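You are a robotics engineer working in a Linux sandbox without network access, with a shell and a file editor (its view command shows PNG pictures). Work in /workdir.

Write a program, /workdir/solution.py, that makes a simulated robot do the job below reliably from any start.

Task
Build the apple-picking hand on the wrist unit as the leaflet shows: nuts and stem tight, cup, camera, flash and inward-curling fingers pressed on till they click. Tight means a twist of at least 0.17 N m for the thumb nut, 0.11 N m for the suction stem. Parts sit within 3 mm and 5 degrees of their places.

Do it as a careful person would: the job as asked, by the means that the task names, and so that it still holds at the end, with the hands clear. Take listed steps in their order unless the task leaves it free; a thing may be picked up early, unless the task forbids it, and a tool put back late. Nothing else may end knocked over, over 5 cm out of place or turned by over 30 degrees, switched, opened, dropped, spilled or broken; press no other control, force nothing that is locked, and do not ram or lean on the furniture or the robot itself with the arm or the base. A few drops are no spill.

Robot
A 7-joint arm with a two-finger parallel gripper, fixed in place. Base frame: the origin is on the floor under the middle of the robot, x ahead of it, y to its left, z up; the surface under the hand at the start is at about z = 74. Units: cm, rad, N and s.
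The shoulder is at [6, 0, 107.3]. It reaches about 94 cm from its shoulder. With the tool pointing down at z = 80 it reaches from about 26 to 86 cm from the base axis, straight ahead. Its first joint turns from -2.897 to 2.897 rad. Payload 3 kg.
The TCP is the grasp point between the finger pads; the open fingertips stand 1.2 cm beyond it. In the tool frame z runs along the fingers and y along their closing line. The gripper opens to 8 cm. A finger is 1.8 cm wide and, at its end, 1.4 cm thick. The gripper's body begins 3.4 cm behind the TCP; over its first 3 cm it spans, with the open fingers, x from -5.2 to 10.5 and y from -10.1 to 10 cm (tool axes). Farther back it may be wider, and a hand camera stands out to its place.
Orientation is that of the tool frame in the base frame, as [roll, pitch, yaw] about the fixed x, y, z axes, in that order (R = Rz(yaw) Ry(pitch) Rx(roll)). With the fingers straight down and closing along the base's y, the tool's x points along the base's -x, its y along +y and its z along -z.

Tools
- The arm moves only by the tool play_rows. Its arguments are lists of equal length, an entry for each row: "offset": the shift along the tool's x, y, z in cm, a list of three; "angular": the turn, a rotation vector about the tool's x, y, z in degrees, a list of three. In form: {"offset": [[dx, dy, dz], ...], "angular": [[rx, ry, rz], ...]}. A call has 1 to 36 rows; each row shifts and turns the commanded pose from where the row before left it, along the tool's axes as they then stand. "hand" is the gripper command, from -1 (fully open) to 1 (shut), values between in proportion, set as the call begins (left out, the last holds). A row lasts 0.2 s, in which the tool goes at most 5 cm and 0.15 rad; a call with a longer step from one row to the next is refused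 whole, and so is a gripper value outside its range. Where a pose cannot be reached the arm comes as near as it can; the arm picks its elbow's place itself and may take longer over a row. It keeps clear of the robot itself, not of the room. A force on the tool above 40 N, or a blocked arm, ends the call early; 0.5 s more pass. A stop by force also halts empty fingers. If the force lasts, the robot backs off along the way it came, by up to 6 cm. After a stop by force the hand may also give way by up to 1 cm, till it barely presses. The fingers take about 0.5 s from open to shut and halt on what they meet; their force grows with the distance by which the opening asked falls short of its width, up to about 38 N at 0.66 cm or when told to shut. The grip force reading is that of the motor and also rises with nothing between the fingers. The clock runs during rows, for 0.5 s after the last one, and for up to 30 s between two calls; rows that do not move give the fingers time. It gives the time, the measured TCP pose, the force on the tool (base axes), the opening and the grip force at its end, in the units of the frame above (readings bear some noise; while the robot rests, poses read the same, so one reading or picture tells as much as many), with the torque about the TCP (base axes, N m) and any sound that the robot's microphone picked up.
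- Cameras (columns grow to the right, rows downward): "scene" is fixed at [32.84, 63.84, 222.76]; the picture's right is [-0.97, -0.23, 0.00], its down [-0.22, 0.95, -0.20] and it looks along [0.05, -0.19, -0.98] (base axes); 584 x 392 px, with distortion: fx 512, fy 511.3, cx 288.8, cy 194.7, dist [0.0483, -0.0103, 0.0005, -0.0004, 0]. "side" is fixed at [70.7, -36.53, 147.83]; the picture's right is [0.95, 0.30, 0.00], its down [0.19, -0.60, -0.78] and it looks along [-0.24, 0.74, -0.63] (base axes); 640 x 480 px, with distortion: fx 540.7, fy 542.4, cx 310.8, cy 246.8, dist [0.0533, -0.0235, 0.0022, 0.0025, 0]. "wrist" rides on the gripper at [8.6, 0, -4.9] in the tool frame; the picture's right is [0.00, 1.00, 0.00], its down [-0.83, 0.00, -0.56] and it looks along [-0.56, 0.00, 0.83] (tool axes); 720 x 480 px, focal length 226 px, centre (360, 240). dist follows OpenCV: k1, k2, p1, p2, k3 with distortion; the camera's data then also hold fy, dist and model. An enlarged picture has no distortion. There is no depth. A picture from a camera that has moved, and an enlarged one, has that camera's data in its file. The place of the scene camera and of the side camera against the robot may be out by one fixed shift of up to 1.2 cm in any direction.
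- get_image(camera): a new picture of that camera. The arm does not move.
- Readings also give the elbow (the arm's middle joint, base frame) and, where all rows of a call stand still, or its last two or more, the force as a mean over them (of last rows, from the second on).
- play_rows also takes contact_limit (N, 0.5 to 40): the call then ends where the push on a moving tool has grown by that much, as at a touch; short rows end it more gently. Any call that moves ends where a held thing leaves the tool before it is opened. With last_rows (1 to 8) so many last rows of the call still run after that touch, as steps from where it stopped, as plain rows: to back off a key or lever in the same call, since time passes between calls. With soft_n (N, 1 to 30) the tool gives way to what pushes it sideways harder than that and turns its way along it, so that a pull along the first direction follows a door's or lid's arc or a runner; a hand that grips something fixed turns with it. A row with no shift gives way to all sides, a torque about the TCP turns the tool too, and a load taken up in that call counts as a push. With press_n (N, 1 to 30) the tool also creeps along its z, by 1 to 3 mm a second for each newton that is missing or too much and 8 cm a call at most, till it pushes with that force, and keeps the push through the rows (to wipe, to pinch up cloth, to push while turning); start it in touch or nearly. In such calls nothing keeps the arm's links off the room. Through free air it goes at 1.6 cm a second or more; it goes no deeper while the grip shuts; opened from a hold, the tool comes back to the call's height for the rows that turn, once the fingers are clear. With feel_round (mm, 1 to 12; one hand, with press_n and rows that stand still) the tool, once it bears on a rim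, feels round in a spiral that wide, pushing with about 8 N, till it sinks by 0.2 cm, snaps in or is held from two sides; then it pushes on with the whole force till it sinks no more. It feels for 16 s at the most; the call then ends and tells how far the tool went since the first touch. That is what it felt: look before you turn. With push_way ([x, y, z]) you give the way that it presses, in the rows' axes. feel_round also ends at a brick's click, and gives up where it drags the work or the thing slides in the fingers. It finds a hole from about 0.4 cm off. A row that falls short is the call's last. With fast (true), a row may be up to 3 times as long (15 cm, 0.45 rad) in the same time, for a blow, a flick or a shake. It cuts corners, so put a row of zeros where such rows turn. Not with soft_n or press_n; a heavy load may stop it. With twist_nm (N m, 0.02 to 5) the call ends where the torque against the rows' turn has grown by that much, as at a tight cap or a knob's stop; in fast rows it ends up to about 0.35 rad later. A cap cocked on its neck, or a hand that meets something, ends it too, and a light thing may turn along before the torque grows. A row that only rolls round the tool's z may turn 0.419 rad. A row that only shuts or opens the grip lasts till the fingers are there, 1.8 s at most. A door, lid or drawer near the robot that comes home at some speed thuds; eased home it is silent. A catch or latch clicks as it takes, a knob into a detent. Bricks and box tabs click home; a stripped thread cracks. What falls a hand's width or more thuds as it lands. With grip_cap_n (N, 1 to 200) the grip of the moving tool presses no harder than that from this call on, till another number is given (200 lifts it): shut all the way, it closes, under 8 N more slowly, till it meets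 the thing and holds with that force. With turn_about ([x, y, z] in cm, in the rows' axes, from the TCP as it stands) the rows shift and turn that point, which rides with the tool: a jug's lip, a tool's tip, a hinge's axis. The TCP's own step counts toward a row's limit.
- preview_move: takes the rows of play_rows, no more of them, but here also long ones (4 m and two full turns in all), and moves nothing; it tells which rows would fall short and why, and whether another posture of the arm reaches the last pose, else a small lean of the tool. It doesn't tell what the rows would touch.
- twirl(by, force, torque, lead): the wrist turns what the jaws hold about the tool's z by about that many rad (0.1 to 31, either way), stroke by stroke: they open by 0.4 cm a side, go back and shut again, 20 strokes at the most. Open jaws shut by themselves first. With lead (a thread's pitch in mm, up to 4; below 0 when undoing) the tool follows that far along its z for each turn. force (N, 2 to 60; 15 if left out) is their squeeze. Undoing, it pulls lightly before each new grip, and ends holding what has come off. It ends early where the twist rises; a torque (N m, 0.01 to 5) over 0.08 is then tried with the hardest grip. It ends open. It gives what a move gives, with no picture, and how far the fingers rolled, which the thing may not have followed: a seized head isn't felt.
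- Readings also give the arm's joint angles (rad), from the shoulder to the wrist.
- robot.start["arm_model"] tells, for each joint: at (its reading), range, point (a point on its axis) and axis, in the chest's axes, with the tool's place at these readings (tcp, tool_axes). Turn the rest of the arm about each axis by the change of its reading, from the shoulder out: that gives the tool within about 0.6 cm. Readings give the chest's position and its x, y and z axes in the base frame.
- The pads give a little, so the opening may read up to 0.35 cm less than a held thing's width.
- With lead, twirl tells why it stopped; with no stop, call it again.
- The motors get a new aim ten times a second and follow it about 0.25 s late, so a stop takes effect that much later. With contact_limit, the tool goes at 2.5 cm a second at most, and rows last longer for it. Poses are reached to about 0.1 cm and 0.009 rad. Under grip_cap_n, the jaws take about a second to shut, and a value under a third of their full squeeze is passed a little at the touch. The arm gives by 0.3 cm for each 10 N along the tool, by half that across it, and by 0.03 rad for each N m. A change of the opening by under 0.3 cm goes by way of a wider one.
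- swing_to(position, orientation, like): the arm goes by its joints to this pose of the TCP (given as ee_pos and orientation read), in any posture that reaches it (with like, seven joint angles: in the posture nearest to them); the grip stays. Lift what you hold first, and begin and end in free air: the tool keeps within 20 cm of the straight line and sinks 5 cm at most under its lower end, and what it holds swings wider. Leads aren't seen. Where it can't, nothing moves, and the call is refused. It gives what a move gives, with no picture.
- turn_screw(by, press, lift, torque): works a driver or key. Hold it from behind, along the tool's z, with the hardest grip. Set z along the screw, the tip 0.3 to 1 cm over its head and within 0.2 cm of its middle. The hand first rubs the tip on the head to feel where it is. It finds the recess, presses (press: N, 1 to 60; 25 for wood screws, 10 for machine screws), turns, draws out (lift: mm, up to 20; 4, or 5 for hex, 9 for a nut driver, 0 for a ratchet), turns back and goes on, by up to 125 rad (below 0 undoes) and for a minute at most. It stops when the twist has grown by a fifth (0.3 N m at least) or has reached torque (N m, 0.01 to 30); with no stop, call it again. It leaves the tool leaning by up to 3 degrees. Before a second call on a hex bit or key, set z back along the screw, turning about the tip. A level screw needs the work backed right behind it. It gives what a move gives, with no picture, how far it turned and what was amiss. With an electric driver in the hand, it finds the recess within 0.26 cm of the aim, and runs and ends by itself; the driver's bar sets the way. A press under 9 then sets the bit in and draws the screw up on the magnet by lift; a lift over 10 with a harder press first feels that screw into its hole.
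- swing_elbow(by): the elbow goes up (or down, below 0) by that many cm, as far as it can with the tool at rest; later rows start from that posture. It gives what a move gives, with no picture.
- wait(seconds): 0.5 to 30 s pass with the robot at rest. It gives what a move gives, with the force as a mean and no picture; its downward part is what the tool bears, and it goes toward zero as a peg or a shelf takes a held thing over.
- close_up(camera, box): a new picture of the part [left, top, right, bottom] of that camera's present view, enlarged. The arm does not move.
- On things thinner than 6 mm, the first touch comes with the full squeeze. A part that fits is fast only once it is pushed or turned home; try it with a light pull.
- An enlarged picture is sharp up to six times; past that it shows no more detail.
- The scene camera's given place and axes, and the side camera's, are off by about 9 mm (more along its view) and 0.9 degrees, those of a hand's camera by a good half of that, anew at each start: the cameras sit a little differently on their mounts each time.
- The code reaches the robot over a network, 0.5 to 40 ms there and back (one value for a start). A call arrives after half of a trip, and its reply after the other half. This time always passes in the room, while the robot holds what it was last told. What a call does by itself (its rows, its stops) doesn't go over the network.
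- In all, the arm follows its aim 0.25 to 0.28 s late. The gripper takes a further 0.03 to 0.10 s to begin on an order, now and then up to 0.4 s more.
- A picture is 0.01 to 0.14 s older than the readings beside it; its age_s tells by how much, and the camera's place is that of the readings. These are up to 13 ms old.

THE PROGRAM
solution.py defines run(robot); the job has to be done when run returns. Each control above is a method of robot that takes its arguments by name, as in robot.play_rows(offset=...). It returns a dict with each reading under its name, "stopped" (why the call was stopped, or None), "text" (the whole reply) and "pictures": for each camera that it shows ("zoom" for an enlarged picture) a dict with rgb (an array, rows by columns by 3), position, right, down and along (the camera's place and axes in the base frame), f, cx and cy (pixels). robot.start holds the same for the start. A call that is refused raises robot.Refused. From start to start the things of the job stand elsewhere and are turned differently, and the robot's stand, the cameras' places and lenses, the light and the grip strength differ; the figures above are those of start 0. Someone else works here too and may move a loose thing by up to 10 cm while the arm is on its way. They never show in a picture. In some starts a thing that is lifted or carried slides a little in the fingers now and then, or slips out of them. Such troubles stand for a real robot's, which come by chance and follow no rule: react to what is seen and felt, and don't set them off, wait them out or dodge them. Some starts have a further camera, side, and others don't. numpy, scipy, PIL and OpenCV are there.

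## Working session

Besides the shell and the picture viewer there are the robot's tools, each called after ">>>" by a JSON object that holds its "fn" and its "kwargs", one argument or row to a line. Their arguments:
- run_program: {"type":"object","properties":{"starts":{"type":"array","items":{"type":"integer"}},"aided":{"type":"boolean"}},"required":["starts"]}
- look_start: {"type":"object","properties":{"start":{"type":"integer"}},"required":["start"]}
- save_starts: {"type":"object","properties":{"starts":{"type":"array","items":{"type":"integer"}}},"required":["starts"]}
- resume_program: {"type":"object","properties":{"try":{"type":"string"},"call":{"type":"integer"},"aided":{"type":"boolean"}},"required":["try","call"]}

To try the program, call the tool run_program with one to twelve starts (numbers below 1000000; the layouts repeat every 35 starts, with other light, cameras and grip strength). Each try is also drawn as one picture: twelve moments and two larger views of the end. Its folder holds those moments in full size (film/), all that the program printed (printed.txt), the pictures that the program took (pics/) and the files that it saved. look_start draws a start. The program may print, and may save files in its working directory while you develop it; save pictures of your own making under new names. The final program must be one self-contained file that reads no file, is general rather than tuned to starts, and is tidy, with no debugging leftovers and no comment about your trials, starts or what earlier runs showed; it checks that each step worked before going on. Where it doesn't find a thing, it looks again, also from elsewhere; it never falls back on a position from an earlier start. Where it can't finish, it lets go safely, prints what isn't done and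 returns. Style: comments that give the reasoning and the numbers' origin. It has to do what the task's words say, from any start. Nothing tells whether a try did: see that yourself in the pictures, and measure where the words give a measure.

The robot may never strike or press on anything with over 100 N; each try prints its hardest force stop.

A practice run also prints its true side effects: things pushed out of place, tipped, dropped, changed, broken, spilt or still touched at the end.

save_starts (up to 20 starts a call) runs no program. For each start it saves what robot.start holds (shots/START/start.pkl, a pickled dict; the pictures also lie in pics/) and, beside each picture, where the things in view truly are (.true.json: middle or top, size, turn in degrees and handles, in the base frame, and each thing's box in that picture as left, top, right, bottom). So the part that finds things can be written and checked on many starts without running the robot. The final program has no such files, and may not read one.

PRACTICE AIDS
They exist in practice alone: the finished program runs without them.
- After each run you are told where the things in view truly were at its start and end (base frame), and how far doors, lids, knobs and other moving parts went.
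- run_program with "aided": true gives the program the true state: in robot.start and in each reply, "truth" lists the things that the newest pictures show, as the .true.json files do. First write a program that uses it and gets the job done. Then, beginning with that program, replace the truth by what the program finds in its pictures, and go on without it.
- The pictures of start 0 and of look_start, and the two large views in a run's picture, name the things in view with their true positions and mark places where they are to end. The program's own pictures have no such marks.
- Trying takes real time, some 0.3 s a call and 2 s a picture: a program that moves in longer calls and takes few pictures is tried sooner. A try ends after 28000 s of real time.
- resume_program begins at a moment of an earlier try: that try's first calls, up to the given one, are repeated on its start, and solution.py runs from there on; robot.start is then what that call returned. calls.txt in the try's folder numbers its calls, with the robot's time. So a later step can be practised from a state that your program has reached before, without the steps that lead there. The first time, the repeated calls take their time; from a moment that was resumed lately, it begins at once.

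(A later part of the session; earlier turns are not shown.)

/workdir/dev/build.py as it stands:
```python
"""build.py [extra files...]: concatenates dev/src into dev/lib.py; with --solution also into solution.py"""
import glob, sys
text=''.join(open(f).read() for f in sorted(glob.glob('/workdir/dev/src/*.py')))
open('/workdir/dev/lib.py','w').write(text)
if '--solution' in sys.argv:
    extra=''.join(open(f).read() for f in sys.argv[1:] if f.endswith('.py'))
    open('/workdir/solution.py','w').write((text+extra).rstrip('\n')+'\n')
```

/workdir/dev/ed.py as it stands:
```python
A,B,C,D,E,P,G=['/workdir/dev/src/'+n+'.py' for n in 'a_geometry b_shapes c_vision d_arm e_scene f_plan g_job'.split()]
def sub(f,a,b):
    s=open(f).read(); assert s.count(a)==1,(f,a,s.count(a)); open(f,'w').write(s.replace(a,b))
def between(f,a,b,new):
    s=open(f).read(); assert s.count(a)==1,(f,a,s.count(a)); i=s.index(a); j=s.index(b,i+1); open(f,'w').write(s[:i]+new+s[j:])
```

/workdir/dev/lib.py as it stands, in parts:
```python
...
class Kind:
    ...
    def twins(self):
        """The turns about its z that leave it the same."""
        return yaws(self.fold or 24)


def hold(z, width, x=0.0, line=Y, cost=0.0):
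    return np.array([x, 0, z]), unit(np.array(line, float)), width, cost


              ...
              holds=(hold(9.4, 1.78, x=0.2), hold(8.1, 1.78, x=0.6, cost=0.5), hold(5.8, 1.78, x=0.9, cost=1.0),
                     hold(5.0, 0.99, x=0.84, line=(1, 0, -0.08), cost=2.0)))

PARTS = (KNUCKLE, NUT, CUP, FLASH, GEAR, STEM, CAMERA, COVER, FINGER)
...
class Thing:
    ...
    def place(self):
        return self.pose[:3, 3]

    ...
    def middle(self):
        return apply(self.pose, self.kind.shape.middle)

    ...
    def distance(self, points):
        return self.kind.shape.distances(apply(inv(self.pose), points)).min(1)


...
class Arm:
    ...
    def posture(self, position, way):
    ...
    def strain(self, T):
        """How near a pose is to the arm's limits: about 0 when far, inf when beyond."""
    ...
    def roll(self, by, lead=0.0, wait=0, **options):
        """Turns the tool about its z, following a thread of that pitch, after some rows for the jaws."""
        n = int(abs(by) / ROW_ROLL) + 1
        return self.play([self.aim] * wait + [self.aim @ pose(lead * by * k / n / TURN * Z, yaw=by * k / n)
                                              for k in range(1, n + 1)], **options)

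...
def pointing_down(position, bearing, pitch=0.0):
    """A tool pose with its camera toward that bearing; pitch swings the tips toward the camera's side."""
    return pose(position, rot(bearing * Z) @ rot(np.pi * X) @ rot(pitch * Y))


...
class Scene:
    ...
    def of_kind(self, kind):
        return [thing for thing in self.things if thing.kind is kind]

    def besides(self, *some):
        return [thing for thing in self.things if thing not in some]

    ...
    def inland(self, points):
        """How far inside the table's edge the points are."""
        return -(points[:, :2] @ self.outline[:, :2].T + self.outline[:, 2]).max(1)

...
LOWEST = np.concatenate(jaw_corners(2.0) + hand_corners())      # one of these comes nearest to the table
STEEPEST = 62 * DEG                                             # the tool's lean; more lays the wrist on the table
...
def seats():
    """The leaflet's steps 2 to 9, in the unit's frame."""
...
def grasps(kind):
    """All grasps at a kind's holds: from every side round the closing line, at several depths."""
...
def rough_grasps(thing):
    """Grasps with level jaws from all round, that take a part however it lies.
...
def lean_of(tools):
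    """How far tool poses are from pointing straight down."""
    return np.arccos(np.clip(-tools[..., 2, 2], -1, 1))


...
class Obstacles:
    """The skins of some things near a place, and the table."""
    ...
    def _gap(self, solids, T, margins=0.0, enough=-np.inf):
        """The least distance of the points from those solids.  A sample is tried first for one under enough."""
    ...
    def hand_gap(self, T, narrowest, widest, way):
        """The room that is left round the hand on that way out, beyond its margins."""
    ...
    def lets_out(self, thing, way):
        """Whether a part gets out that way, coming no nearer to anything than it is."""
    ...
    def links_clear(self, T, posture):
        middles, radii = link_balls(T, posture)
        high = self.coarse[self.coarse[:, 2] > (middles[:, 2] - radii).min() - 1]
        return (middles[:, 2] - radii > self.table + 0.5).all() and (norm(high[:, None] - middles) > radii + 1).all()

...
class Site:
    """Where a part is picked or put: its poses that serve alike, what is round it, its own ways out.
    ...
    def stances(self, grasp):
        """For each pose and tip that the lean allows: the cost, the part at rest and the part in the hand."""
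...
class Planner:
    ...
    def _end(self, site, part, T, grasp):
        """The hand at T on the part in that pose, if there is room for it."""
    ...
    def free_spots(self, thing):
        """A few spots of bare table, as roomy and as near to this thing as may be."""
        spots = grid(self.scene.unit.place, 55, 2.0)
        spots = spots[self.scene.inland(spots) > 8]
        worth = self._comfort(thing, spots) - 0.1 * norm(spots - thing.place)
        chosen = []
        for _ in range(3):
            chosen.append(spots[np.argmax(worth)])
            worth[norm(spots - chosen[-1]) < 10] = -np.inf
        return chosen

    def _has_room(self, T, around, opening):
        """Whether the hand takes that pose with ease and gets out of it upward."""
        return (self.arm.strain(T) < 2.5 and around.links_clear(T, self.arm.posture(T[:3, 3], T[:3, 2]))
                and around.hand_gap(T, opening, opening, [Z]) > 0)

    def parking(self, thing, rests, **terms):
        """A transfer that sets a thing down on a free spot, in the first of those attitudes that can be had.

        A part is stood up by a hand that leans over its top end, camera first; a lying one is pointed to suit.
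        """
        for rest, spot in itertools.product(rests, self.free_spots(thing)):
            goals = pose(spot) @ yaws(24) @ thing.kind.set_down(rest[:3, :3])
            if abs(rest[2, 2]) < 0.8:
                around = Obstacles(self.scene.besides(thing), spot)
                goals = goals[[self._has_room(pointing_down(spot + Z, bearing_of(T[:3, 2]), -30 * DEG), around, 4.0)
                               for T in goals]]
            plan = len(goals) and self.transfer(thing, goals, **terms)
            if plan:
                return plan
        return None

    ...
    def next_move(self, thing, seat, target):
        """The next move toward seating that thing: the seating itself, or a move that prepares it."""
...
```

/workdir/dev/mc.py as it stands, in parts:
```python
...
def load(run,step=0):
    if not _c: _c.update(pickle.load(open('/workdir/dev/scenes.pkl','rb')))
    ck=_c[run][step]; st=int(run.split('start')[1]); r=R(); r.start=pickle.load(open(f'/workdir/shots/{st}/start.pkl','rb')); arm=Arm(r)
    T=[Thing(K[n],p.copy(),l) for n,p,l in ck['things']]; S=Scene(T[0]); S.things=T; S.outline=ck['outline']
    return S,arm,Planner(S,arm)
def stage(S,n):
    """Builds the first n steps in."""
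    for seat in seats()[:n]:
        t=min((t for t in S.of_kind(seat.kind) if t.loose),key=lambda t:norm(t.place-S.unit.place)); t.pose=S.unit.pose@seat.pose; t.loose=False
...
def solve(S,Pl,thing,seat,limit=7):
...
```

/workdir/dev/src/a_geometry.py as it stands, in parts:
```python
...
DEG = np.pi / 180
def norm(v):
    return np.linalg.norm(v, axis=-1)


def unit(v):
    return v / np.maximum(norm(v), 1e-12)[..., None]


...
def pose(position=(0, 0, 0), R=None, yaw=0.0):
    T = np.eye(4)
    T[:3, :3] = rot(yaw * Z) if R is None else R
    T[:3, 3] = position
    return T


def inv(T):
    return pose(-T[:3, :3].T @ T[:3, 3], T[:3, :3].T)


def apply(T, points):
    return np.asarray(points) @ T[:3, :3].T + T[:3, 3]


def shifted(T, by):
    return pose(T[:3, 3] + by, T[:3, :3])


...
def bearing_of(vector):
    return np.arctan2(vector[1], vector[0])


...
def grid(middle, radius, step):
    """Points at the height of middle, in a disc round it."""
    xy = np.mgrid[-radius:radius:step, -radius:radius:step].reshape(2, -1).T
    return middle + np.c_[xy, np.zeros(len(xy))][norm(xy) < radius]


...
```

```bash
cd /workdir/dev && export OMP_NUM_THREADS=1 OPENBLAS_NUM_THREADS=1 && sed -n 1,60p src/b_shapes.py; sed -n '/^class Solids/,$p' src/a_geometry.py; cat t_mc.py; cd ..; grep -h -E 'fallen|leaves|left the|no longer|slipped' runs/01[4-7]*/log.txt | grep -E '\. play' | cut -c1-170 | head -30
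```

```text
# ---------------------------------------------------------------- the things
# All sizes were measured on enlarged pictures of the things.  A part's frame has its origin
# in the middle of its underside and z up; the unit's frame lies on the table, with x toward
# the flash's bracket and y toward the leaflet.

PALE, DARK, RED, WARM, GREEN, BLUE, ANY = range(7)

STUDS = (30 * DEG, 150 * DEG, 270 * DEG)        # bearings round the unit's shaft
CHANNELS = (90 * DEG, 210 * DEG, 330 * DEG)
STUD_CIRCLE = 4.8
DISC_TOP = 5.8
BRACKET_TOP = 4.6
PEG_OUT = 9.7
PLATE = (8.46, 6.97, 0.8)                       # half length, half width, height
BOARD = (9.0, 3.5, 1.17)


def hole(r, z, at=(0, 0)):
    """A hole shows only by its rim, so it is a wafer of no set colour."""
    return cylinder(r, z - 0.02, z + 0.012, at=at, n=16), ANY


def turned(bearings, solids):
    return [(apply(pose(yaw=a), corners), colour) for a in bearings for corners, colour in solids]


def unit_shape():
    solids = [(slab(*PLATE[:2], 0, PLATE[2]), RED),
              (cylinder(4.8, PLATE[2], 1.95), PALE), (cylinder(4.15, 1.95, 5.2), PALE),
              (cylinder(6.19, 5.2, DISC_TOP, n=48), DARK),
              (slab(11.39, 2.27, 4.1, BRACKET_TOP), PALE),
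              (cylinder(0.59, DISC_TOP, 9.7, n=16), PALE),
              (lathe((0.4, 9.7), (0.4, 10.7), (0.3, 10.8), n=16), PALE),
              (lathe((0.5, BRACKET_TOP), (0.5, 5.57), (0.35, 5.77), at=(PEG_OUT, 0), n=16), PALE),
              (np.r_[slab(0.5, 0.9, BRACKET_TOP, 5.5, -PEG_OUT), slab(0.35, 0.75, 5.5, 5.8, -PEG_OUT)], PALE)]
    solids += [(cylinder(0.4, PLATE[2], 0.9, at=at, n=8), PALE)
               for at in itertools.product((-7.24, 7.24), (-5.71, 5.71))]
    stud = dict(at=(STUD_CIRCLE, 0), n=12)
    solids += turned(STUDS, [(cylinder(0.64, DISC_TOP, 7.45, **stud), PALE),
                             (lathe((0.29, 7.45), (0.29, 9.37), (0.21, 9.45), **stud), PALE)])
    # A channel is three walls, each with a lip that flares outward.
    knee, lip = 6.35, 6.72
    walls = [box(5.67, 5.82, -1.05, 1.05, DISC_TOP, knee),
             np.r_[box(5.67, 5.82, -1.05, 1.05, knee, knee), box(5.8, 5.97, -1.05, 1.05, lip, lip)]]
    for side in ((1, 1, 1), (1, -1, 1)):
        walls += [side * box(2.4, 5.96, 1.05, 1.2, DISC_TOP, knee),
                  side * np.r_[box(2.4, 5.96, 1.05, 1.2, knee, knee), box(2.4, 5.96, 1.19, 1.36, lip, lip)]]
    return Shape(solids + turned(CHANNELS, [(wall, PALE) for wall in walls]), step=0.14)


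def leaflet_shape():
    """A board that leans back from its lower edge, the origin, over a flat foot."""
    leaning = pose(R=rot(-30 * DEG * X))
    return Shape([(apply(leaning, box(-21.3, 21.3, 0, 0.3, 0, 30.7)), PALE),
                  (box(-21.2, 21.2, 0.3, 15.4, 0, 0.2), ANY)], step=0.35)


def board_shape():
    return Shape([(slab(*BOARD[:2], 0, BOARD[2]), WARM)]
                 + [(cylinder(0.45, BOARD[2], 2.1, at=(x, 0), n=8), ANY) for x in (-6, 0, 6)], step=0.14)
class Solids:
    """A union of convex solids, each given by its corners."""

    def __init__(self, corners):
        self.hulls = [ConvexHull(c) for c in corners]
        planes = [h.equations[np.unique(np.round(h.equations, 5) + 0.0, axis=0, return_index=True)[1]]
                  for h in self.hulls]
        self.planes = np.concatenate(planes)
        self.first = np.cumsum([0] + [len(p) for p in planes[:-1]])
        self.corners = np.concatenate(corners)
        self.middle = (self.corners.min(0) + self.corners.max(0)) / 2
        self.radius = norm(self.corners - self.middle).max()

    def distances(self, points):
        """A lower bound of each point's distance from each solid; negative inside."""
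        return np.maximum.reduceat(points @ self.planes[:, :3].T + self.planes[:, 3], self.first, axis=1)

    def cast(self, origins, directions):
        """How far each ray goes till it enters a solid (inf if it never does)."""
        height = origins @ self.planes[:, :3].T + self.planes[:, 3] + 0.004
        rate = directions @ self.planes[:, :3].T
        t = -height / np.where(np.abs(rate) < 1e-9, 1e-9, rate)
        enter = np.maximum(np.maximum.reduceat(np.where(rate <= -1e-9, t, 0), self.first, axis=1), 0)
        leave = np.minimum.reduceat(np.where(rate > -1e-9, t, 1e4), self.first, axis=1)
        return np.where(enter < leave, enter, np.inf).min(1)

    def hides(self, points, eye):
        way = unit(eye - points)
        return self.cast(points + 0.03 * way, way) < norm(eye - points)


class Shape(Solids):
    """Coloured solids, with points along their edges and over their faces."""

    def __init__(self, solids, step=0.1):
        super().__init__([corners for corners, _ in solids])
        self._sample_edges(step)
        self._sample_faces(step, np.array([colour for _, colour in solids]))
        skin = np.r_[self.edge, self.face]
        self.skin = skin[thinned(skin, 3 * step)]
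        self.centre = self.face.mean(0)         # about the centre of its weight
        self._outlooks = {}

    def _buried(self, points, owner):
        d = self.distances(points)
        d[np.arange(len(points)), owner] = 1
        return (d < 0).any(1)

    def _sample_edges(self, step):
        rows = []
        for k, hull in enumerate(self.hulls):
            normals = hull.equations[:, :3]
            for i, (triangle, neighbours) in enumerate(zip(hull.simplices, hull.neighbors)):
                for corner, j in enumerate(neighbours):
                    if j > i and normals[i] @ normals[j] < 0.99999:
                        a, b = hull.points[np.delete(triangle, corner)]
                        n = max(1, round(norm(b - a) / step))
                        rows += [(k, *(a + (b - a) * (m + 0.5) / n), *unit(b - a), *normals[i], *normals[j])
                                 for m in range(n)]
        rows = np.array(rows)
        owner, (P, along, n1, n2) = rows[:, 0].astype(int), np.split(rows[:, 1:], 4, axis=1)
        # An edge doesn't show where other solids cover both its faces, or carry one on flush.
        cos, e = (n1 * n2).sum(1, keepdims=True), 0.004
        b1 = self._buried(P + e * n1 + 3 * e * unit(n1 * cos - n2), owner)
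        b2 = self._buried(P + e * n2 + 3 * e * unit(n2 * cos - n1), owner)
        keep = ~((b1 & b2) | ((b1 | b2) & ~self._buried(P + 2 * e * unit(n1 + n2), owner)))
        self.edge, self.along, self.n1, self.n2 = P[keep], along[keep], n1[keep], n2[keep]
        self.sharp = cos[keep, 0] < 0.88        # blunter edges show only as an outline

    def _sample_faces(self, step, colours):
        triangles = np.concatenate([h.points[h.simplices] for h in self.hulls])
        normals = np.concatenate([h.equations[:, :3] for h in self.hulls])
        owner = np.concatenate([np.full(len(h.simplices), k) for k, h in enumerate(self.hulls)])
        area = norm(np.cross(triangles[:, 1] - triangles[:, 0], triangles[:, 2] - triangles[:, 0])) / 2
        random = np.random.default_rng(0)
        i = random.choice(len(area), int(area.sum() / (1.5 * step) ** 2), p=area / area.sum())
        P = (triangles[i] * random.dirichlet((1, 1, 1), len(i))[..., None]).sum(1)
        keep = thinned(P, 2.5 * step)
        keep = keep[~self._buried(P[keep] + 0.004 * normals[i[keep]], owner[i[keep]])]
        self.face, self.normal, self.colour = P[keep], normals[i[keep]], colours[owner[i[keep]]]

    def edges_from(self, eye):
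        """Indices of the edge points that show from there."""
        way = eye - self.edge
        f1, f2 = (way * self.n1).sum(1) > 0, (way * self.n2).sum(1) > 0
        i = np.flatnonzero(np.where(self.sharp, f1 | f2, f1 ^ f2))
        return i[~self.hides(self.edge[i], eye)]

    def faces_from(self, eye):
        """Indices of the face points that show from there, each as often as its slant allows."""
        slant = (unit(eye - self.face) * self.normal).sum(1)
        i = np.flatnonzero(slant > 0.15 + 0.85 * (np.arange(len(slant)) * 0.618 % 1))
        return i[~self.hides(self.face[i], eye)]

    def outlook(self, eye):
        """A few of the edge and face points that show from about that side, kept for reuse."""
        key = tuple(np.round(unit(eye - self.middle) * 5))
        if key not in self._outlooks:
            eye = self.middle + 35 * unit(np.array(key))
            edges, faces = self.edges_from(eye), self.faces_from(eye)
            few = int(np.clip(12 * self.radius, 40, 120))
            self._outlooks[key] = tuple(i[np.linspace(0, len(i) - 1, min(n, len(i))).astype(int)]
                                        for i, n in ((edges, few), (faces, few // 2)))
        return self._outlooks[key]


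from mc import *
RUNS=['014_start2','014_start11','014_start19','014_start4']+['015_start%d'%k for k in (3,10,13,15,16,17)]
def case(seed):
    rng=np.random.default_rng(seed); run=RUNS[seed%len(RUNS)]; n=int(rng.integers(15))
    S,arm,Pl=load(run); stage(S,n); seat=seats()[n]; kind=seat.kind
    t=min((t for t in S.of_kind(kind) if t.loose),key=lambda t:norm(t.place-S.unit.place)); src=t.place.copy()
    for _ in range(200):
        downs=(-Z,)*(kind is not FINGER)+kind.lies; down=downs[rng.integers(len(downs))]
        s=rng.uniform(0,1); spot=src*(1-s)+S.unit.place*s+np.r_[rng.normal(size=2)*4,0]; spot=S.grounded(spot[None])[0]
        t.pose=pose(spot,yaw=rng.uniform(0,TURN))@kind.rest(down)
        if S.inland(spot[None])[0]>3 and min(o.distance(t.skin).min() for o in S.besides(t))>-0.03: break
    return run,n,S,arm,Pl,t,seat,down
if __name__=='__main__':
  for seed in (range(int(sys.argv[1]),int(sys.argv[2])) if len(sys.argv)==3 else map(int,sys.argv[1].split(','))):
    run,n,S,arm,Pl,t,seat,down=case(seed); u=apply(inv(S.unit.pose),t.middle); r=norm((t.middle-arm.shoulder)[:2]); t0=time.time()
    ok,out=solve(S,Pl,t,seat)
    print(seed,'ok ' if ok else 'BAD',run[4:],n,seat.kind.name[-6:],np.round(down,1),u.round(1),'r%.0f'%r,' '.join(out),'%.0fs'%(time.time()-t0),flush=True)
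[192 328/833]     . play offs=5 -> [12.01 -6.12 14.33] y-44.8 t0.1 F [ 0.4  1.  -0.2] Tz 0.04 w 0.00 q7 -1.14  STOP stopped in row 1: the held thing left the tool  
[384 833/1692]     . play offs=9 -> [-35.09  -0.01  14.53] y-15.1 t0.3 F [ 2.6 -1.7  1.1] Tz -0.04 w 0.00 q7 -0.68  STOP stopped in row 1: the held thing left the tool  
[669 1336/2504]     . play offs=13 -> [ 7.54 -2.42 22.12] y-18.9 t0.4 F [-2.7  3.1  1.9] Tz 0.03 w 0.01 q7 -1.47 thud STOP stopped in row 12: the held thing left the tool
[1262 1910/4648]     . play offs=4 -> [21.17 -7.21 13.93] y-75.4 t0.2 F [ 0.6 -0.9  1.8] Tz 0.00 w 0.02 q7 -1.06  STOP stopped in row 2: the held thing left the tool  
[1434 2218/5168]     . play offs=2 -> [21.   -7.14 23.13] y-74.4 t1.3 F [-0.8  0.8  0.4] Tz -0.01 w 0.00 q7 -0.98  STOP stopped in row 2: the held thing left the tool  
[1472 2289/5288]     . play offs=3 cont=5 -> [21.1  -7.1  21.23] y-76.5 t0.6 F [ 0.   0.1 -0.3] Tz -0.02 w 0.00 q7 -0.93  STOP stopped in row 1: the held thing left the t
[519 943/4155]     . play offs=1 cont=5 -> [-23.88   8.59   6.06] y-120.3 t0.1 F [ 0.6 -0.4 -0.1] Tz 0.00 w 0.00 q7 0.26  STOP stopped in row 1: the held thing left the t
[863 1332/3061]     . play offs=9 -> [-0.07 11.1  14.26] y90.8 t1.0 F [-2.4  1.   0.3] Tz 0.00 w 0.02 q7 -3.35 thud STOP stopped in row 3: the held thing left the tool  
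[947 1467/3284]     . play offs=15 -> [-28.52   0.47  15.15] y-22.3 t23.0 F [1.4 0.3 0.9] Tz -0.06 w 0.02 q7 -0.92  STOP stopped in row 3: the held thing left the tool  
[83 165/566]     . play offs=1 cont=5 -> [ 2.43 16.99  5.51] y90.8 t20.0 F [-0.4  0.  -0.2] Tz -0.02 w 0.02 q7 -3.23  STOP stopped in row 1: the held thing left the tool 
[130 255/688]     . play offs=11 -> [-28.14 -14.65  14.95] y17.1 t2.7 F [ 0.4 -1.2  0.3] Tz -0.01 w 0.00 q7 -1.37 thud STOP stopped in row 7: the held thing left the tool
[265 467/938]     . play offs=4 -> [-17.79  12.56   6.3 ] y84.9 t15.3 F [ 0.4 -0.3  2.3] Tz 0.00 w 0.03 q7 -2.65  STOP stopped in row 2: the held thing left the tool  
[1075 1506/2524]     . play offs=24 -> [ 8.43 -2.48 15.09] y-64.9 t0.3 F [-0.6  1.4  1. ] Tz 0.01 w 0.00 q7 -0.97 thud STOP stopped in row 10: the held thing left the too
[1219 1762/2973]     . play offs=3 cont=5 -> [ 35.42 -17.28  13.18] y-90.3 t0.1 F [-0.5 -0.4  0.5] Tz 0.02 w 0.00 q7 -1.05  STOP stopped in row 3: the held thing left the
```

```bash
cd /workdir/dev && export OMP_NUM_THREADS=1 OPENBLAS_NUM_THREADS=1 && cat > t_drop.py <<'E'
"""Drops parts near the unit in a physics model made of my own shapes; then asks the planner."""
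from mc import *
import mujoco, os
RUNS=['014_start2','014_start11','014_start19','014_start4']+['015_start%d'%k for k in (3,10,13,15,16,17)]
def setup(seed):
    rng=np.random.default_rng(seed); run=RUNS[seed%len(RUNS)]; n=int(rng.integers(15))
    S,arm,Pl=load(run); stage(S,n); seat=seats()[n]
    t=min((t for t in S.of_kind(seat.kind) if t.loose),key=lambda t:norm(t.place-S.unit.place))
    return rng,run,n,S,arm,Pl,t,seat
def fall(seed):
    rng,run,n,S,arm,Pl,t,seat=setup(seed); kind=t.kind; goal=S.unit.pose@seat.pose; o=S.unit.place
    way=unit((t.place-goal[:3,3])*(1,1,0)); d=rng.uniform(0,13)
    T=shifted(goal,way*d); T[2,3]=S.table+12.5; T=T@pose(yaw=rng.normal()*0.3)
    others=[x for x in S.besides(t) if norm(x.middle-o)<45]
    while min(x.distance(apply(T,kind.shape.skin)).min() for x in others)<1.0: T[2,3]+=0.5
    assets,geoms=[],[]
    def meshes(shape,P):
        out=''
        for h in shape.hulls:
            if np.ptp(h.points[:,2])<0.05: continue
            assets.append('<mesh name="m%d" vertex="%s"/>'%(len(assets),' '.join('%.5f'%v for v in (apply(P,h.points[h.vertices])/100).ravel())))
            out+='<geom type="mesh" mesh="m%d"/>'%(len(assets)-1)
        return out
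    static=''.join(meshes(x.kind.shape,shifted(x.pose,-o)) for x in others); body=meshes(kind.shape,pose())
    xml='<mujoco><option timestep="0.001" cone="elliptic" integrator="implicitfast"/><default><geom friction="0.6 0.005 0.0002" condim="6" solref="0.005 1" density="1500"/></default><asset>%s</asset><worldbody><geom type="plane" size="2 2 1"/>%s<body><freejoint/>%s</body></worldbody></mujoco>'%(''.join(assets),static,body)
    m=mujoco.MjModel.from_xml_string(xml); D=mujoco.MjData(m)
    D.qpos[:3]=(T[:3,3]-o)/100; D.qpos[3:]=np.roll(Rotation.from_matrix(T[:3,:3]).as_quat(),1); D.qvel[:3]=-way*rng.uniform(0,0.2)*min(1,d/5); D.qvel[3:]=rng.normal(size=3)*2
    mujoco.mj_step(m,D,3000)
    return pose(D.qpos[:3]*100+o,Rotation.from_quat(np.roll(D.qpos[3:],-1)).as_matrix())
def case(seed):
    f='/tmp/falls/%d.npy'%seed; os.makedirs('/tmp/falls',exist_ok=True)
    if not os.path.exists(f): np.save(f,fall(seed))
    rng,run,n,S,arm,Pl,t,seat=setup(seed); t.pose=np.load(f); return run,n,S,arm,Pl,t,seat
if __name__=='__main__':
  for seed in (range(int(sys.argv[1]),int(sys.argv[2])) if len(sys.argv)==3 else map(int,sys.argv[1].split(','))):
    run,n,S,arm,Pl,t,seat=case(seed); u=apply(inv(S.unit.pose),t.middle); t0=time.time(); tilt=np.degrees(np.arccos(np.clip(t.pose[2,2],-1,1)))
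    ok,out=solve(S,Pl,t,seat) if S.inland(t.middle[None])[0]>0 else (False,['OFF'])
    print(seed,'ok ' if ok else 'BAD',run[4:],n,seat.kind.name[-6:],u.round(1),'t%.0f'%tilt,' '.join(out),'%.0fs'%(time.time()-t0),flush=True)
E
(timeout 560 python3 t_drop.py 0 60 > /tmp/d0.txt 2>&1 &) ; timeout 560 python3 t_drop.py 60 120 > /tmp/d1.txt 2>&1; sleep 5; cat /tmp/d0.txt /tmp/d1.txt | grep -c ok; cat /tmp/d0.txt /tmp/d1.txt | grep -v ' ok '
```

```text
107
2 BAD start19 12 finger [14.7  9.4  1.5] t89 R89[0/0] FAIL 38s
4 BAD start3 10 camera [-2.7 -0.8 10.7] t31 FAIL 21s
13 BAD start4 13 finger [ 3.7 13.1  0.9] t91 FAIL 41s
19 BAD start17 8 n stem [-9.8  3.2  1.2] t90 FAIL 17s
31 BAD start11 8 n stem [-4.9  0.1  7.3] t151 FAIL 33s
38 BAD start16 3  block [ 2.  -6.9  1.7] t117 FAIL 25s
56 BAD start13 5 mb nut [6.7 5.7 2. ] t90 P90[21/5+10] P90[0/0] P90[0/0] P90[0/0] P90[0/0] P90[0/0] P90[0/0] LOOP 17s
62 BAD start19 6 mb nut [-7.7 -3.5  2. ] t90 FAIL 23s
64 BAD start3 7 mb nut [12.1 21.1  1.2] t90 FAIL 13s
72 BAD start19 14 finger [ 3.3 14.   0.9] t91 FAIL 20s
89 BAD start17 12 finger [ 3.6 17.   0.9] t91 FAIL 35s
103 BAD start4 8 n stem [-2.7 -1.5 10.1] t45 FAIL 38s
106 BAD start13 8 n stem [-4.8  0.1  7.4] t156 D0 FAIL 64s
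```

```bash
cd /workdir/dev && export OMP_NUM_THREADS=1 OPENBLAS_NUM_THREADS=1 && cat > t_drop2.py <<'E'
from t_drop import *
from PIL import Image, ImageDraw
def draw(S,t,arm,size=400,R=26):
    im=Image.new('RGB',(size,size),'white'); d=ImageDraw.Draw(im); Ui=inv(S.unit.pose); c=apply(Ui,t.middle)*(0.6,0.6,0)
    P=[(p[2],p,x) for x in S.things for p in apply(Ui,x.skin)]
    for z,p,x in sorted(P,key=lambda e:e[0]+100*(e[2] is t)):
        u,v=size/2+(p[0]-c[0])*size/2/R,size/2-(p[1]-c[1])*size/2/R; g=int(220-z*9)
        d.ellipse((u-1.3,v-1.3,u+1.3,v+1.3),fill=(255,0,0) if x is t else (0,g,0) if x.loose else (max(g,0),)*3)
    return im
if __name__=='__main__':
    seeds=list(map(int,sys.argv[1].split(','))); M=Image.new('RGB',(400*4,400*((len(seeds)+3)//4)),'white')
    for i,seed in enumerate(seeds):
        run,n,S,arm,Pl,t,seat=case(seed); im=draw(S,t,arm); ImageDraw.Draw(im).text((5,5),'%d %s r%.0f'%(seed,t.kind.name,norm((t.middle-arm.shoulder)[:2])),fill='blue'); M.paste(im,(400*(i%4),400*(i//4)))
    M.save('/tmp/m.png')
E
python3 t_drop2.py 2,13,72,89,19,38,56,62,64,4,31,103
```

```text
(no output)
```

View /tmp/m.png

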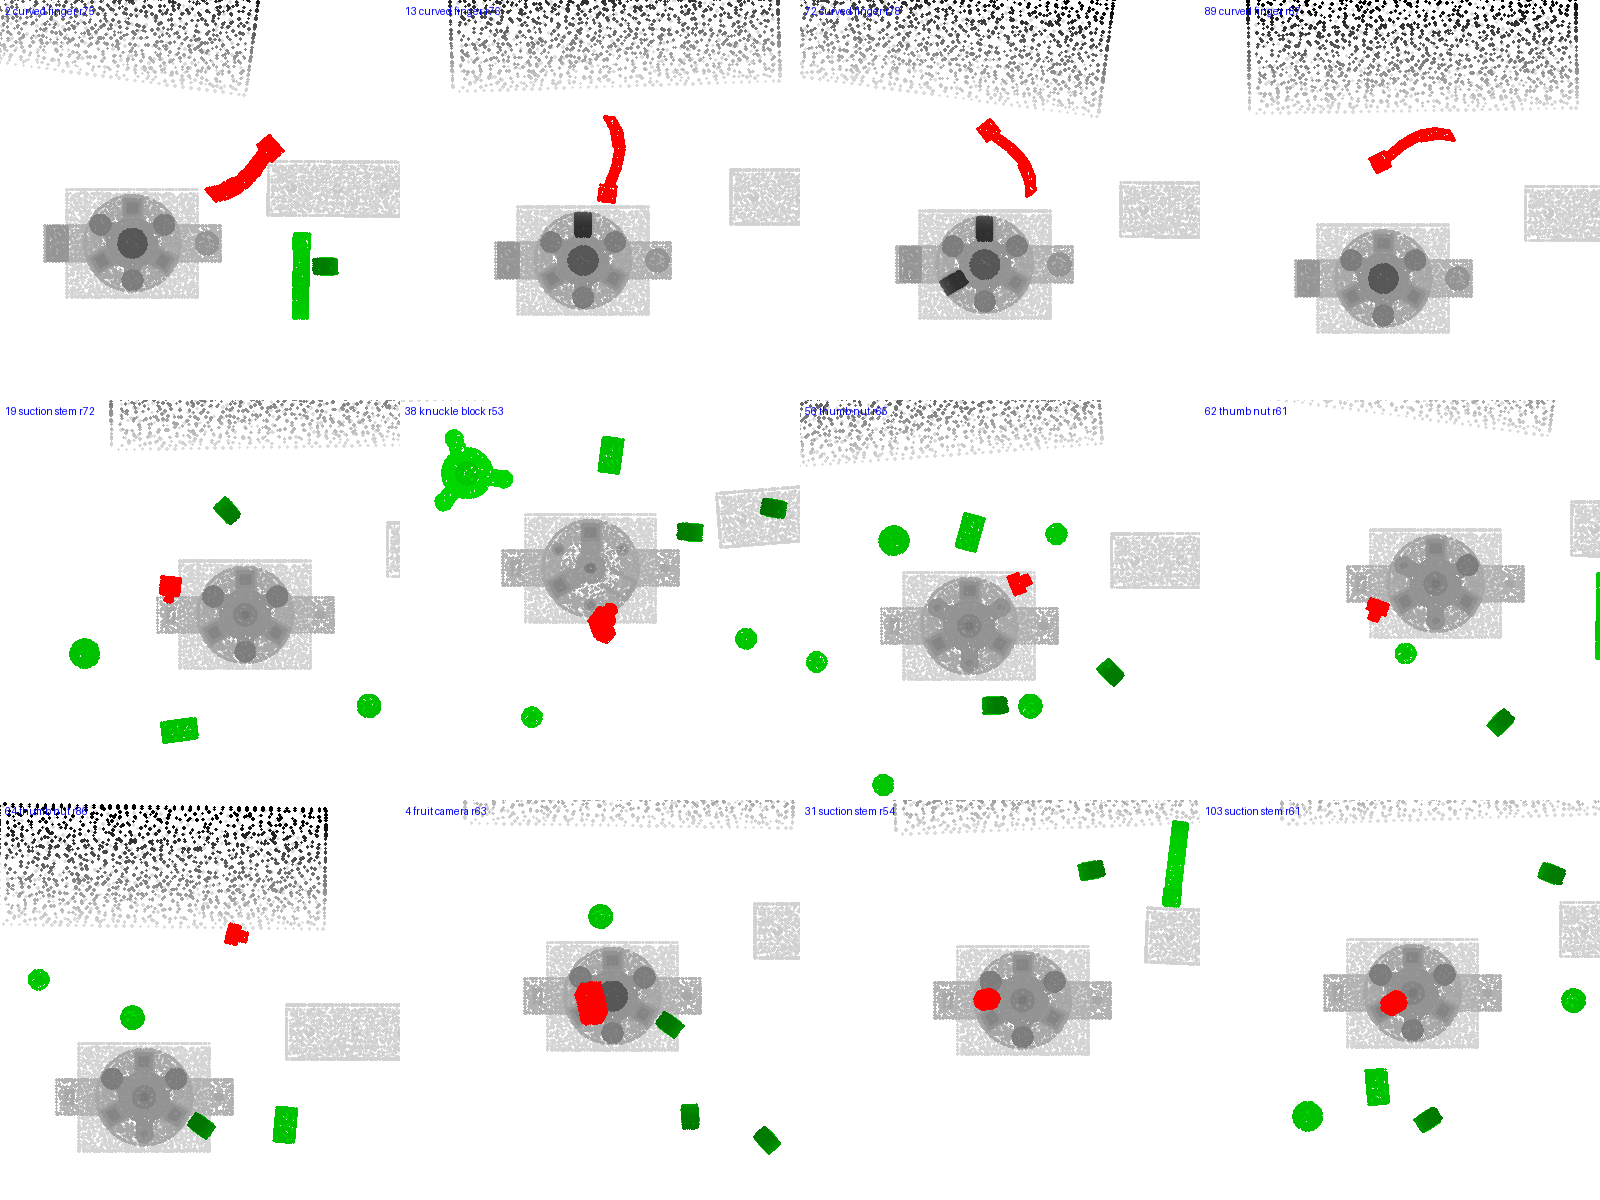

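```bash
cd /workdir/dev && export OMP_NUM_THREADS=1 OPENBLAS_NUM_THREADS=1 && cat > t_drop3.py <<'E'
from t_drop import *
import collections
def why(Pl,S,f,ign=()):
    O=Obstacles(S.besides(f,*ign),f.place,S.table); site=Site(f.kind,f.pose@f.kind.twins(),O,[[4*Z]],STEEPEST,True)
    print('  gap %.2f'%O._gap(f.kind.shape,f.pose),'lets out',O.lets_out(f,[4*Z]))
    for name,gs in (('fine',grasps(f.kind)),('rough',rough_grasps(f))):
        C=collections.Counter(); best=-9
        if name=='rough': site.poses=site.poses[:1]; site.known_tips={}
        for g in gs:
            for c,rest,part in site.stances(g):
                T=part@g.pose
                if (LOWEST@T[2,:3]).min()+T[2,3]<S.table: C['table']+=1; continue
                gap=O.hand_gap(T,g.width,g.width+0.8,[4*Z]); best=max(best,gap)
                if gap<=0: C['hand']+=1
                elif not np.isfinite(Pl.arm.strain(T)): C['strain']+=1
                elif not O.links_clear(T,Pl.arm.posture(T[:3,3],T[:3,2])): C['links']+=1
                else: C['ok' if Pl._end(site,part,T,g) else 'end']+=1
        print('  ',name,len(gs),dict(C),'best gap %.2f'%best)
for seed in map(int,sys.argv[1].split(',')):
    run,n,S,arm,Pl,t,seat=case(seed); print(seed,t.kind.name)
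    if seed==56:
        p=Pl.next_move(t,seat,S.unit.pose@seat.pose); t.pose=p.put.rest; t.parked+=1; print((inv(S.unit.pose)@t.pose).round(2),norm((t.place-arm.shoulder)[:2]),[apply(inv(S.unit.pose),s).round(0) for s in Pl.free_spots(t)])
        why(Pl,S,t)
    else: why(Pl,S,t,[x for x in S.besides(t) if x.loose])
E
python3 t_drop3.py 56,4,103,13,72,89,31,19,38,62
```

```text
56 thumb nut
[[  0.    -1.     0.   -41.01]
 [  0.     0.     1.    -1.21]
 [ -1.     0.     0.     1.21]
 [  0.     0.     0.     1.  ]] 68.2719002939659 [array([-41.,   0.,   0.]), array([-42., -10.,   0.]), array([-33.,   6.,   0.])]
  gap 1.00 lets out True
   fine 126 {'table': 530, 'strain': 8, 'hand': 32, 'ok': 34} best gap 0.80
   rough 572 {'strain': 55, 'hand': 118, 'ok': 227, 'table': 167, 'end': 5} best gap 1.00
4 fruit camera
  gap 0.01 lets out False
   fine 576 {'hand': 384} best gap -0.28
   rough 448 {'hand': 442, 'ok': 5, 'strain': 1} best gap 0.27
103 suction stem
  gap -0.00 lets out True
   fine 136 {'hand': 1076} best gap -0.02
   rough 434 {'hand': 434} best gap -0.01
13 curved finger
  gap 0.60 lets out True
   fine 1082 {'table': 53, 'hand': 33, 'links': 4, 'strain': 4} best gap 1.00
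   rough 900 {'hand': 425, 'table': 343, 'strain': 62, 'links': 70} best gap 1.00
72 curved finger
  gap 1.00 lets out True
   fine 1082 {'table': 53, 'hand': 41} best gap -0.04
   rough 912 {'hand': 530, 'table': 338, 'strain': 25, 'links': 19} best gap 1.00
89 curved finger
  gap 1.00 lets out True
   fine 1082 {'table': 53, 'hand': 41} best gap -0.04
   rough 912 {'hand': 569, 'table': 338, 'strain': 4, 'links': 1} best gap 0.82
31 suction stem
  gap 0.00 lets out False
   fine 136 {'hand': 1152} best gap -0.65
   rough 592 {'hand': 592} best gap -0.29
19 suction stem
  gap 0.09 lets out False
   fine 136 {'table': 574, 'hand': 86} best gap -0.01
   rough 552 {'hand': 341, 'table': 211} best gap -0.06
38 knuckle block
  gap 0.10 lets out False
   fine 574 {'table': 136, 'hand': 20} best gap -0.04
   rough 308 {'hand': 262, 'table': 44, 'strain': 2} best gap 0.06
62 thumb nut
  gap -0.00 lets out False
   fine 126 {'table': 400, 'hand': 204} best gap -0.02
   rough 574 {'hand': 491, 'table': 83} best gap -0.17
```

```bash
cd /workdir/dev && export OMP_NUM_THREADS=1 OPENBLAS_NUM_THREADS=1 && grep -h 'nut' /tmp/d0.txt /tmp/d1.txt | cut -c1-110 | head -24; cat > /tmp/t56.py <<'E'
import sys; sys.path.insert(0,'/workdir/dev')
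from t_drop import *
run,n,S,arm,Pl,t,seat=case(56)
p=Pl.next_move(t,seat,S.unit.pose@seat.pose); t.pose=p.put.rest; t.parked+=1
O=Obstacles(S.besides(t),t.place,S.table); site=Site(t.kind,t.pose@t.kind.twins(),O,[[4*Z]],STEEPEST,True)
print(S.inland(t.place[None]), [ (x.kind.name,norm(x.place-t.place).round()) for x in S.besides(t) if norm(x.place-t.place)<25])
for g in grasps(t.kind):
    l=lean_of(g.pose)/DEG
    if l<63:
        st=site.stances(g)
        r=[(round(lean_of(part@g.pose)/DEG),round((LOWEST@(part@g.pose)[2,:3]).min()+(part@g.pose)[2,3]-S.table,2),round(arm.strain(part@g.pose),1),round(O.hand_gap(part@g.pose,g.width,g.width+.8,[4*Z]),2)) for c,rest,part in st]
        r=[x for x in r if x[1]>0]
        if r: print(round(l),g.pose[:3,3].round(1),g.pose[2,0].round(2),r[:3])
E
python3 /tmp/t56.py | sed 's/np.float64//g' | cut -c1-200
```

```text
1 ok  start11 7 mb nut [ 8.6 -3.5  5.1] t136 P90[41/25+20] P0[30/50+10] S[0/0] 3s
6 ok  start13 6 mb nut [-6.7 10.4  1.2] t90 cup:P0[0/0] R90[24/24] P0[45/35+10] S[0/0] 25s
9 ok  start17 6 mb nut [-10.8  11.2   1.2] t90 ger:P0[15/15] R90[12/12] P0[30/50+10] S[0/0] 19s
24 ok  start3 5 mb nut [ 2.5 -1.5 10. ] t51 S[21/30] 1s
25 ok  start10 7 mb nut [-0.1 -8.7  1.1] t62 R62[24/24] S[32/30] 10s
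36 ok  start13 5 mb nut [ 2.5 -1.5  9.4] t31 S[3/30] 1s
43 ok  start4 7 mb nut [ 11.2 -23.7   1.2] t90 P0[30/50+10] S[0/0] 1s
46 ok  start13 7 mb nut [-2.8 -8.9  1.2] t180 R180[12/12] P90[30/30+30] P0[30/50+10] S[0/0] 13s
51 ok  start11 5 mb nut [  2.9 -15.5   1.2] t90 P0[30/50+10] S[0/0] 1s
56 BAD start13 5 mb nut [6.7 5.7 2. ] t90 P90[21/5+10] P90[0/0] P90[0/0] P90[0/0] P90[0/0] P90[0/0] P90[0/0] L
58 ok  start16 7 mb nut [ 6.8 -5.2  2.1] t176 P90[26/30+30] P0[45/35+10] S[0/0] 4s
61 ok  start11 6 mb nut [  3.5 -13.7   1.2] t90 P62[21/13] S[34/30] 3s
62 BAD start19 6 mb nut [-7.7 -3.5  2. ] t90 FAIL 23s
63 ok  start4 6 mb nut [10.  -8.6  1.2] t90 P62[21/13] S[47/15] 3s
64 BAD start3 7 mb nut [12.1 21.1  1.2] t90 FAIL 13s
68 ok  start16 7 mb nut [ -0.1 -11.2   1.2] t90 R90[12/12] P0[30/50+10] S[0/0] 7s
88 ok  start16 7 mb nut [  8.7 -11.6   1.2] t90 R90[0/0] P0[30/50+10] S[0/0] 9s
92 ok  start19 6 mb nut [-14.6 -12.7   1.2] t90 P90[0/0] P0[45/35+10] S[0/0] 3s
95 ok  start10 6 mb nut [-3.6 -8.7  1.2] t90 R90[24/24] P0[30/50+10] S[0/0] 9s
98 ok  start16 5 mb nut [13.2 -5.3  1.2] t90 P0[30/50+10] S[0/0] 1s
102 ok  start19 6 mb nut [-5.3 -4.   2. ] t90 R90[38/38] P0[45/35+10] S[0/0] 15s
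111 ok  start11 7 mb nut [ 11.7 -12.1   1.2] t90 P62[0/28] S[34/30] 3s
118 ok  start16 5 mb nut [13.8 -2.2  1.2] t90 R90[12/12] P0[45/35+10] S[0/0] 10s
119 ok  start17 6 mb nut [7.9 0.5 6.3] t148 P90[8/30+30] P0[45/35+10] S[0/0] 3s
[18.61] [('suction stem', (21.0))]
60 [0.5 0.  2.1] 0.87 [(30, (0.25), inf, (0.07))]
60 [0.8 0.  2.2] 0.87 [(30, (0.5), inf, (0.32))]
60 [1.  0.  2.4] 0.87 [(33, (0.15), inf, (-0.19)), (30, (0.76), inf, (0.58)), (33, (0.15), (1.2), (-0.19))]
60 [-0.5  0.   2.1] -0.87 [(30, (0.25), inf, (0.07))]
60 [-0.8  0.   2.2] -0.87 [(30, (0.5), inf, (0.32))]
60 [-1.   0.   2.4] -0.87 [(30, (0.76), inf, (0.58)), (33, (0.15), (1.1), (-0.19)), (33, (0.15), inf, (-0.19))]
45 [-0.4  0.   2.2] -0.71 [(45, (0.15), inf, (-0.03))]
45 [-0.6  0.   2.4] -0.71 [(45, (0.37), inf, (0.19))]
45 [-0.8  0.   2.6] -0.71 [(45, (0.58), inf, (0.4))]
```

```bash
cd /workdir/dev && export OMP_NUM_THREADS=1 OPENBLAS_NUM_THREADS=1 && cat > e2.py <<'E'
from ed import *
sub(P, """                goals = goals[[self._has_room(pointing_down(spot + Z, bearing_of(T[:3, 2]), -30 * DEG), around, 4.0)
                               for T in goals]]
""", """                tops = [spot + Z + thing.kind.shape.radius * T[:3, 2] * (1, 1, 0) for T in goals]
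                goals = goals[[self._has_room(pointing_down(top, bearing_of(top - spot), -30 * DEG), around, 4.0)
                               for top in tops]]
""")
sub(P, """        \"\"\"A few spots of bare table, as roomy and as near to this thing as may be.\"\"\"
        spots = grid(self.scene.unit.place, 55, 2.0)
        spots = spots[self.scene.inland(spots) > 8]
""", """        \"\"\"A few spots of bare table, as roomy and as near to this thing as may be; new ones if its own has failed.\"\"\"
        spots = grid(self.scene.unit.place, 55, 2.0)
        spots = spots[(self.scene.inland(spots) > 8) & (norm(spots - thing.place) > 12 * (thing.parked > 1))]
""")
sub(B, """                     hold(5.0, 0.99, x=0.84, line=(1, 0, -0.08), cost=2.0)))
""", """                     hold(5.0, 0.99, x=0.84, line=(1, 0, -0.08), cost=2.0),
                     hold(1.0, 1.98, cost=5.0), hold(1.0, 1.98, line=X, cost=5.0)))
""")
E
python3 e2.py && python3 build.py && cat t_seq.py && (timeout 570 python3 t_drop.py 0 60 > /tmp/e0.txt 2>&1 &) ; timeout 570 python3 t_drop.py 60 120 > /tmp/e1.txt 2>&1; sleep 20; cat /tmp/e0.txt /tmp/e1.txt | grep -c ok; cat /tmp/e0.txt /tmp/e1.txt | grep -v ' ok '; diff <(cat /tmp/d0.txt /tmp/d1.txt | sed 's/ [0-9]*s$//') <(cat /tmp/e0.txt /tmp/e1.txt | sed 's/ [0-9]*s$//') | grep '^[<>]' | cut -c1-150
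```

```text
from mc import *
for run in sys.argv[1:]:
    S,arm,Pl=load(run); t0=time.time(); res=[]
    for seat in seats():
        loose=sorted((t for t in S.of_kind(seat.kind) if t.loose),key=lambda t:norm(t.place-S.unit.place))
        t=loose[0]; u=U0=apply(inv(S.unit.pose),t.middle); up=t.upright; t1=time.time()
        ok,out=solve(S,Pl,t,seat)
        if not ok: t.loose=False; t.pose=S.unit.pose@seat.pose
        if not ok or len(out)>1: res.append('%s%s %s%s %s %.0fs'%('' if ok else 'BAD ',seat.kind.name[-6:],u.round(1),'' if up else ' lying',' '.join(out),time.time()-t1))
    print(run,'%.0fs'%(time.time()-t0),*res,sep='\n   ',flush=True)
100
2 BAD start19 12 finger [14.7  9.4  1.5] t89 R89[0/0] FAIL 50s
4 BAD start3 10 camera [-2.7 -0.8 10.7] t31 FAIL 22s
13 BAD start4 13 finger [ 3.7 13.1  0.9] t91 FAIL 60s
19 BAD start17 8 n stem [-9.8  3.2  1.2] t90 FAIL 24s
31 BAD start11 8 n stem [-4.9  0.1  7.3] t151 FAIL 37s
38 BAD start16 3  block [ 2.  -6.9  1.7] t117 FAIL 24s
62 BAD start19 6 mb nut [-7.7 -3.5  2. ] t90 FAIL 23s
64 BAD start3 7 mb nut [12.1 21.1  1.2] t90 FAIL 13s
72 BAD start19 14 finger [ 3.3 14.   0.9] t91 FAIL 25s
89 BAD start17 12 finger [ 3.6 17.   0.9] t91 FAIL 53s
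103 BAD start4 8 n stem [-2.7 -1.5 10.1] t45 FAIL 43s
106 BAD start13 8 n stem [-4.8  0.1  7.4] t156 D0 FAIL 59s
< 28 ok  start16 9 on cup [-17.2  -1.4   1.5] t180 P90[45/35+10] P0[30/50+10] S[0/0]
> 28 ok  start16 9 on cup [-17.2  -1.4   1.5] t180 P90[60/10+20] P0[30/50+10] S[0/0]
< 52 ok  start19 14 finger [15.8 -7.8  1.4] t86 P0[41/45] S[15/15]
< 53 ok  start4 11 h head [16.4 -3.8  1.4] t90 P0[30/50+10] S[0/0]
< 54 ok  start3 4  cover [-5.2  6.7  3.5] t66 P0[21/35+10] S[0/0]
< 55 ok  start10 14 finger [17.3  4.5  1.8] t84 P0[26/60] S[0/0]
< 56 BAD start13 5 mb nut [6.7 5.7 2. ] t90 P90[21/5+10] P90[0/0] P90[0/0] P90[0/0] P90[0/0] P90[0/0] P90[0/0] LOOP
< 57 ok  start15 0 e gear [-5.1 -1.9  7.5] t0 S[0/0]
< 58 ok  start16 7 mb nut [ 6.8 -5.2  2.1] t176 P90[26/30+30] P0[45/35+10] S[0/0]
< 59 ok  start17 11 h head [ 16.6 -10.6   1.4] t90 P0[30/50+10] S[0/0]
< 81 ok  start11 0 e gear [-7.   0.4  6.2] t149 P90[31/35+10] P0[30/0+60] S[0/0]
< 82 ok  start19 10 camera [-6.6 -8.9  1.7] t82 R82[0/0] P0[22/50+10] S[0/0]
> 81 ok  start11 0 e gear [-7.   0.4  6.2] t149 P90[31/35+10] P0[30/30+30] S[0/0]
> 82 ok  start19 10 camera [-6.6 -8.9  1.7] t82 R82[0/0] P0[52/30] S[0/0]
< 93 ok  start4 14 finger [10.3 -6.5  1.4] t86 D0 P0[26/60] S[0/0]
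> 93 ok  start4 14 finger [10.3 -6.5  1.4] t86 R86[24/24] P0[26/60] S[0/0]
```

```bash
cd /workdir/dev && export OMP_NUM_THREADS=1 OPENBLAS_NUM_THREADS=1 && pgrep -fa 't_drop|t_seq' ; grep -c straighten src/d_arm.py src/g_job.py; grep -n 'cost=5.0' src/b_shapes.py; python3 build.py; (timeout 500 python3 t_drop.py 52 60 > /tmp/e2.txt 2>&1; timeout 300 python3 t_seq.py 014_start2 014_start11 014_start19 014_start4 > /tmp/s0.txt 2>&1) & timeout 520 python3 t_seq.py 015_start3 015_start10 015_start13 015_start15 015_start16 015_start17 > /tmp/s1.txt 2>&1; wait; cat /tmp/e2.txt /tmp/s0.txt /tmp/s1.txt | cut -c1-150
```

```text
src/d_arm.py:1
src/g_job.py:1
147:                     hold(1.0, 1.98, cost=5.0), hold(1.0, 1.98, line=X, cost=5.0)))
52 ok  start19 14 finger [15.8 -7.8  1.4] t86 P0[41/45] S[15/15] 4s
53 ok  start4 11 h head [16.4 -3.8  1.4] t90 P0[30/50+10] S[0/0] 2s
54 ok  start3 4  cover [-5.2  6.7  3.5] t66 P0[21/35+10] S[0/0] 4s
55 ok  start10 14 finger [17.3  4.5  1.8] t84 P0[26/60] S[0/0] 1s
56 ok  start13 5 mb nut [6.7 5.7 2. ] t90 P90[21/5+10] P0[45/35+10] S[0/0] 4s
57 ok  start15 0 e gear [-5.1 -1.9  7.5] t0 S[0/0] 1s
58 ok  start16 7 mb nut [ 6.8 -5.2  2.1] t176 P90[26/30+30] P0[45/35+10] S[0/0] 5s
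59 ok  start17 11 h head [ 16.6 -10.6   1.4] t90 P0[30/50+10] S[0/0] 1s
014_start2
   23s
    block [-29.   20.1   1.9] R0[24/24] S[0/0] 7s
   finger [ 6.  12.7  1. ] lying P90[2/0] P0[30/60] S[0/0] 7s
014_start11
   20s
    block [-0.5 16.2  1.9] ger:P0[0/0] P0[0/0] S[0/0] 8s
   finger [19.9 17.8  1.4] lying P86[4/4] P0[26/60] S[0/0] 7s
014_start19
   10s
    block [-29.3  14.4   1.9] P0[15/5+10] S[0/0] 2s
   finger [21.9 -4.2  1.3] lying P0[27/60] S[0/0] 1s
014_start4
   11s
   finger [18.1 15.5  5.4] P0[45/45] S[0/0] 3s
   finger [38.8 12.8  5.4] P0[45/45] S[0/0] 2s
015_start3
   10s
015_start10
   9s
    block [-9.6 13.7  1.9] P0[0/0] S[0/0] 2s
   finger [34.2 17.9  5.4] P0[45/45] S[0/0] 2s
015_start13
   13s
   camera [ 0.1 12.2  1.7] P0[0/0] S[0/0] 3s
   finger [  3.4 -10.3   5.4] P0[30/30] S[0/0] 4s
015_start15
   26s
    block [ 2.4 17.2  1.9] ger:P0[0/0] R0[24/24] S[0/0] 20s
015_start16
   13s
   mb nut [46.2  6.2  1.2] ger:P0[0/0] S[30/30] 5s
   camera [ 2.7 14.7  1.7] P0[0/0] S[0/0] 4s
015_start17
   11s
    block [-13.2  -0.6   1.9] P0[30/30] S[0/0] 3s
    block [-13.9  13.    1.9] P0[30/30] S[0/0] 2s
```

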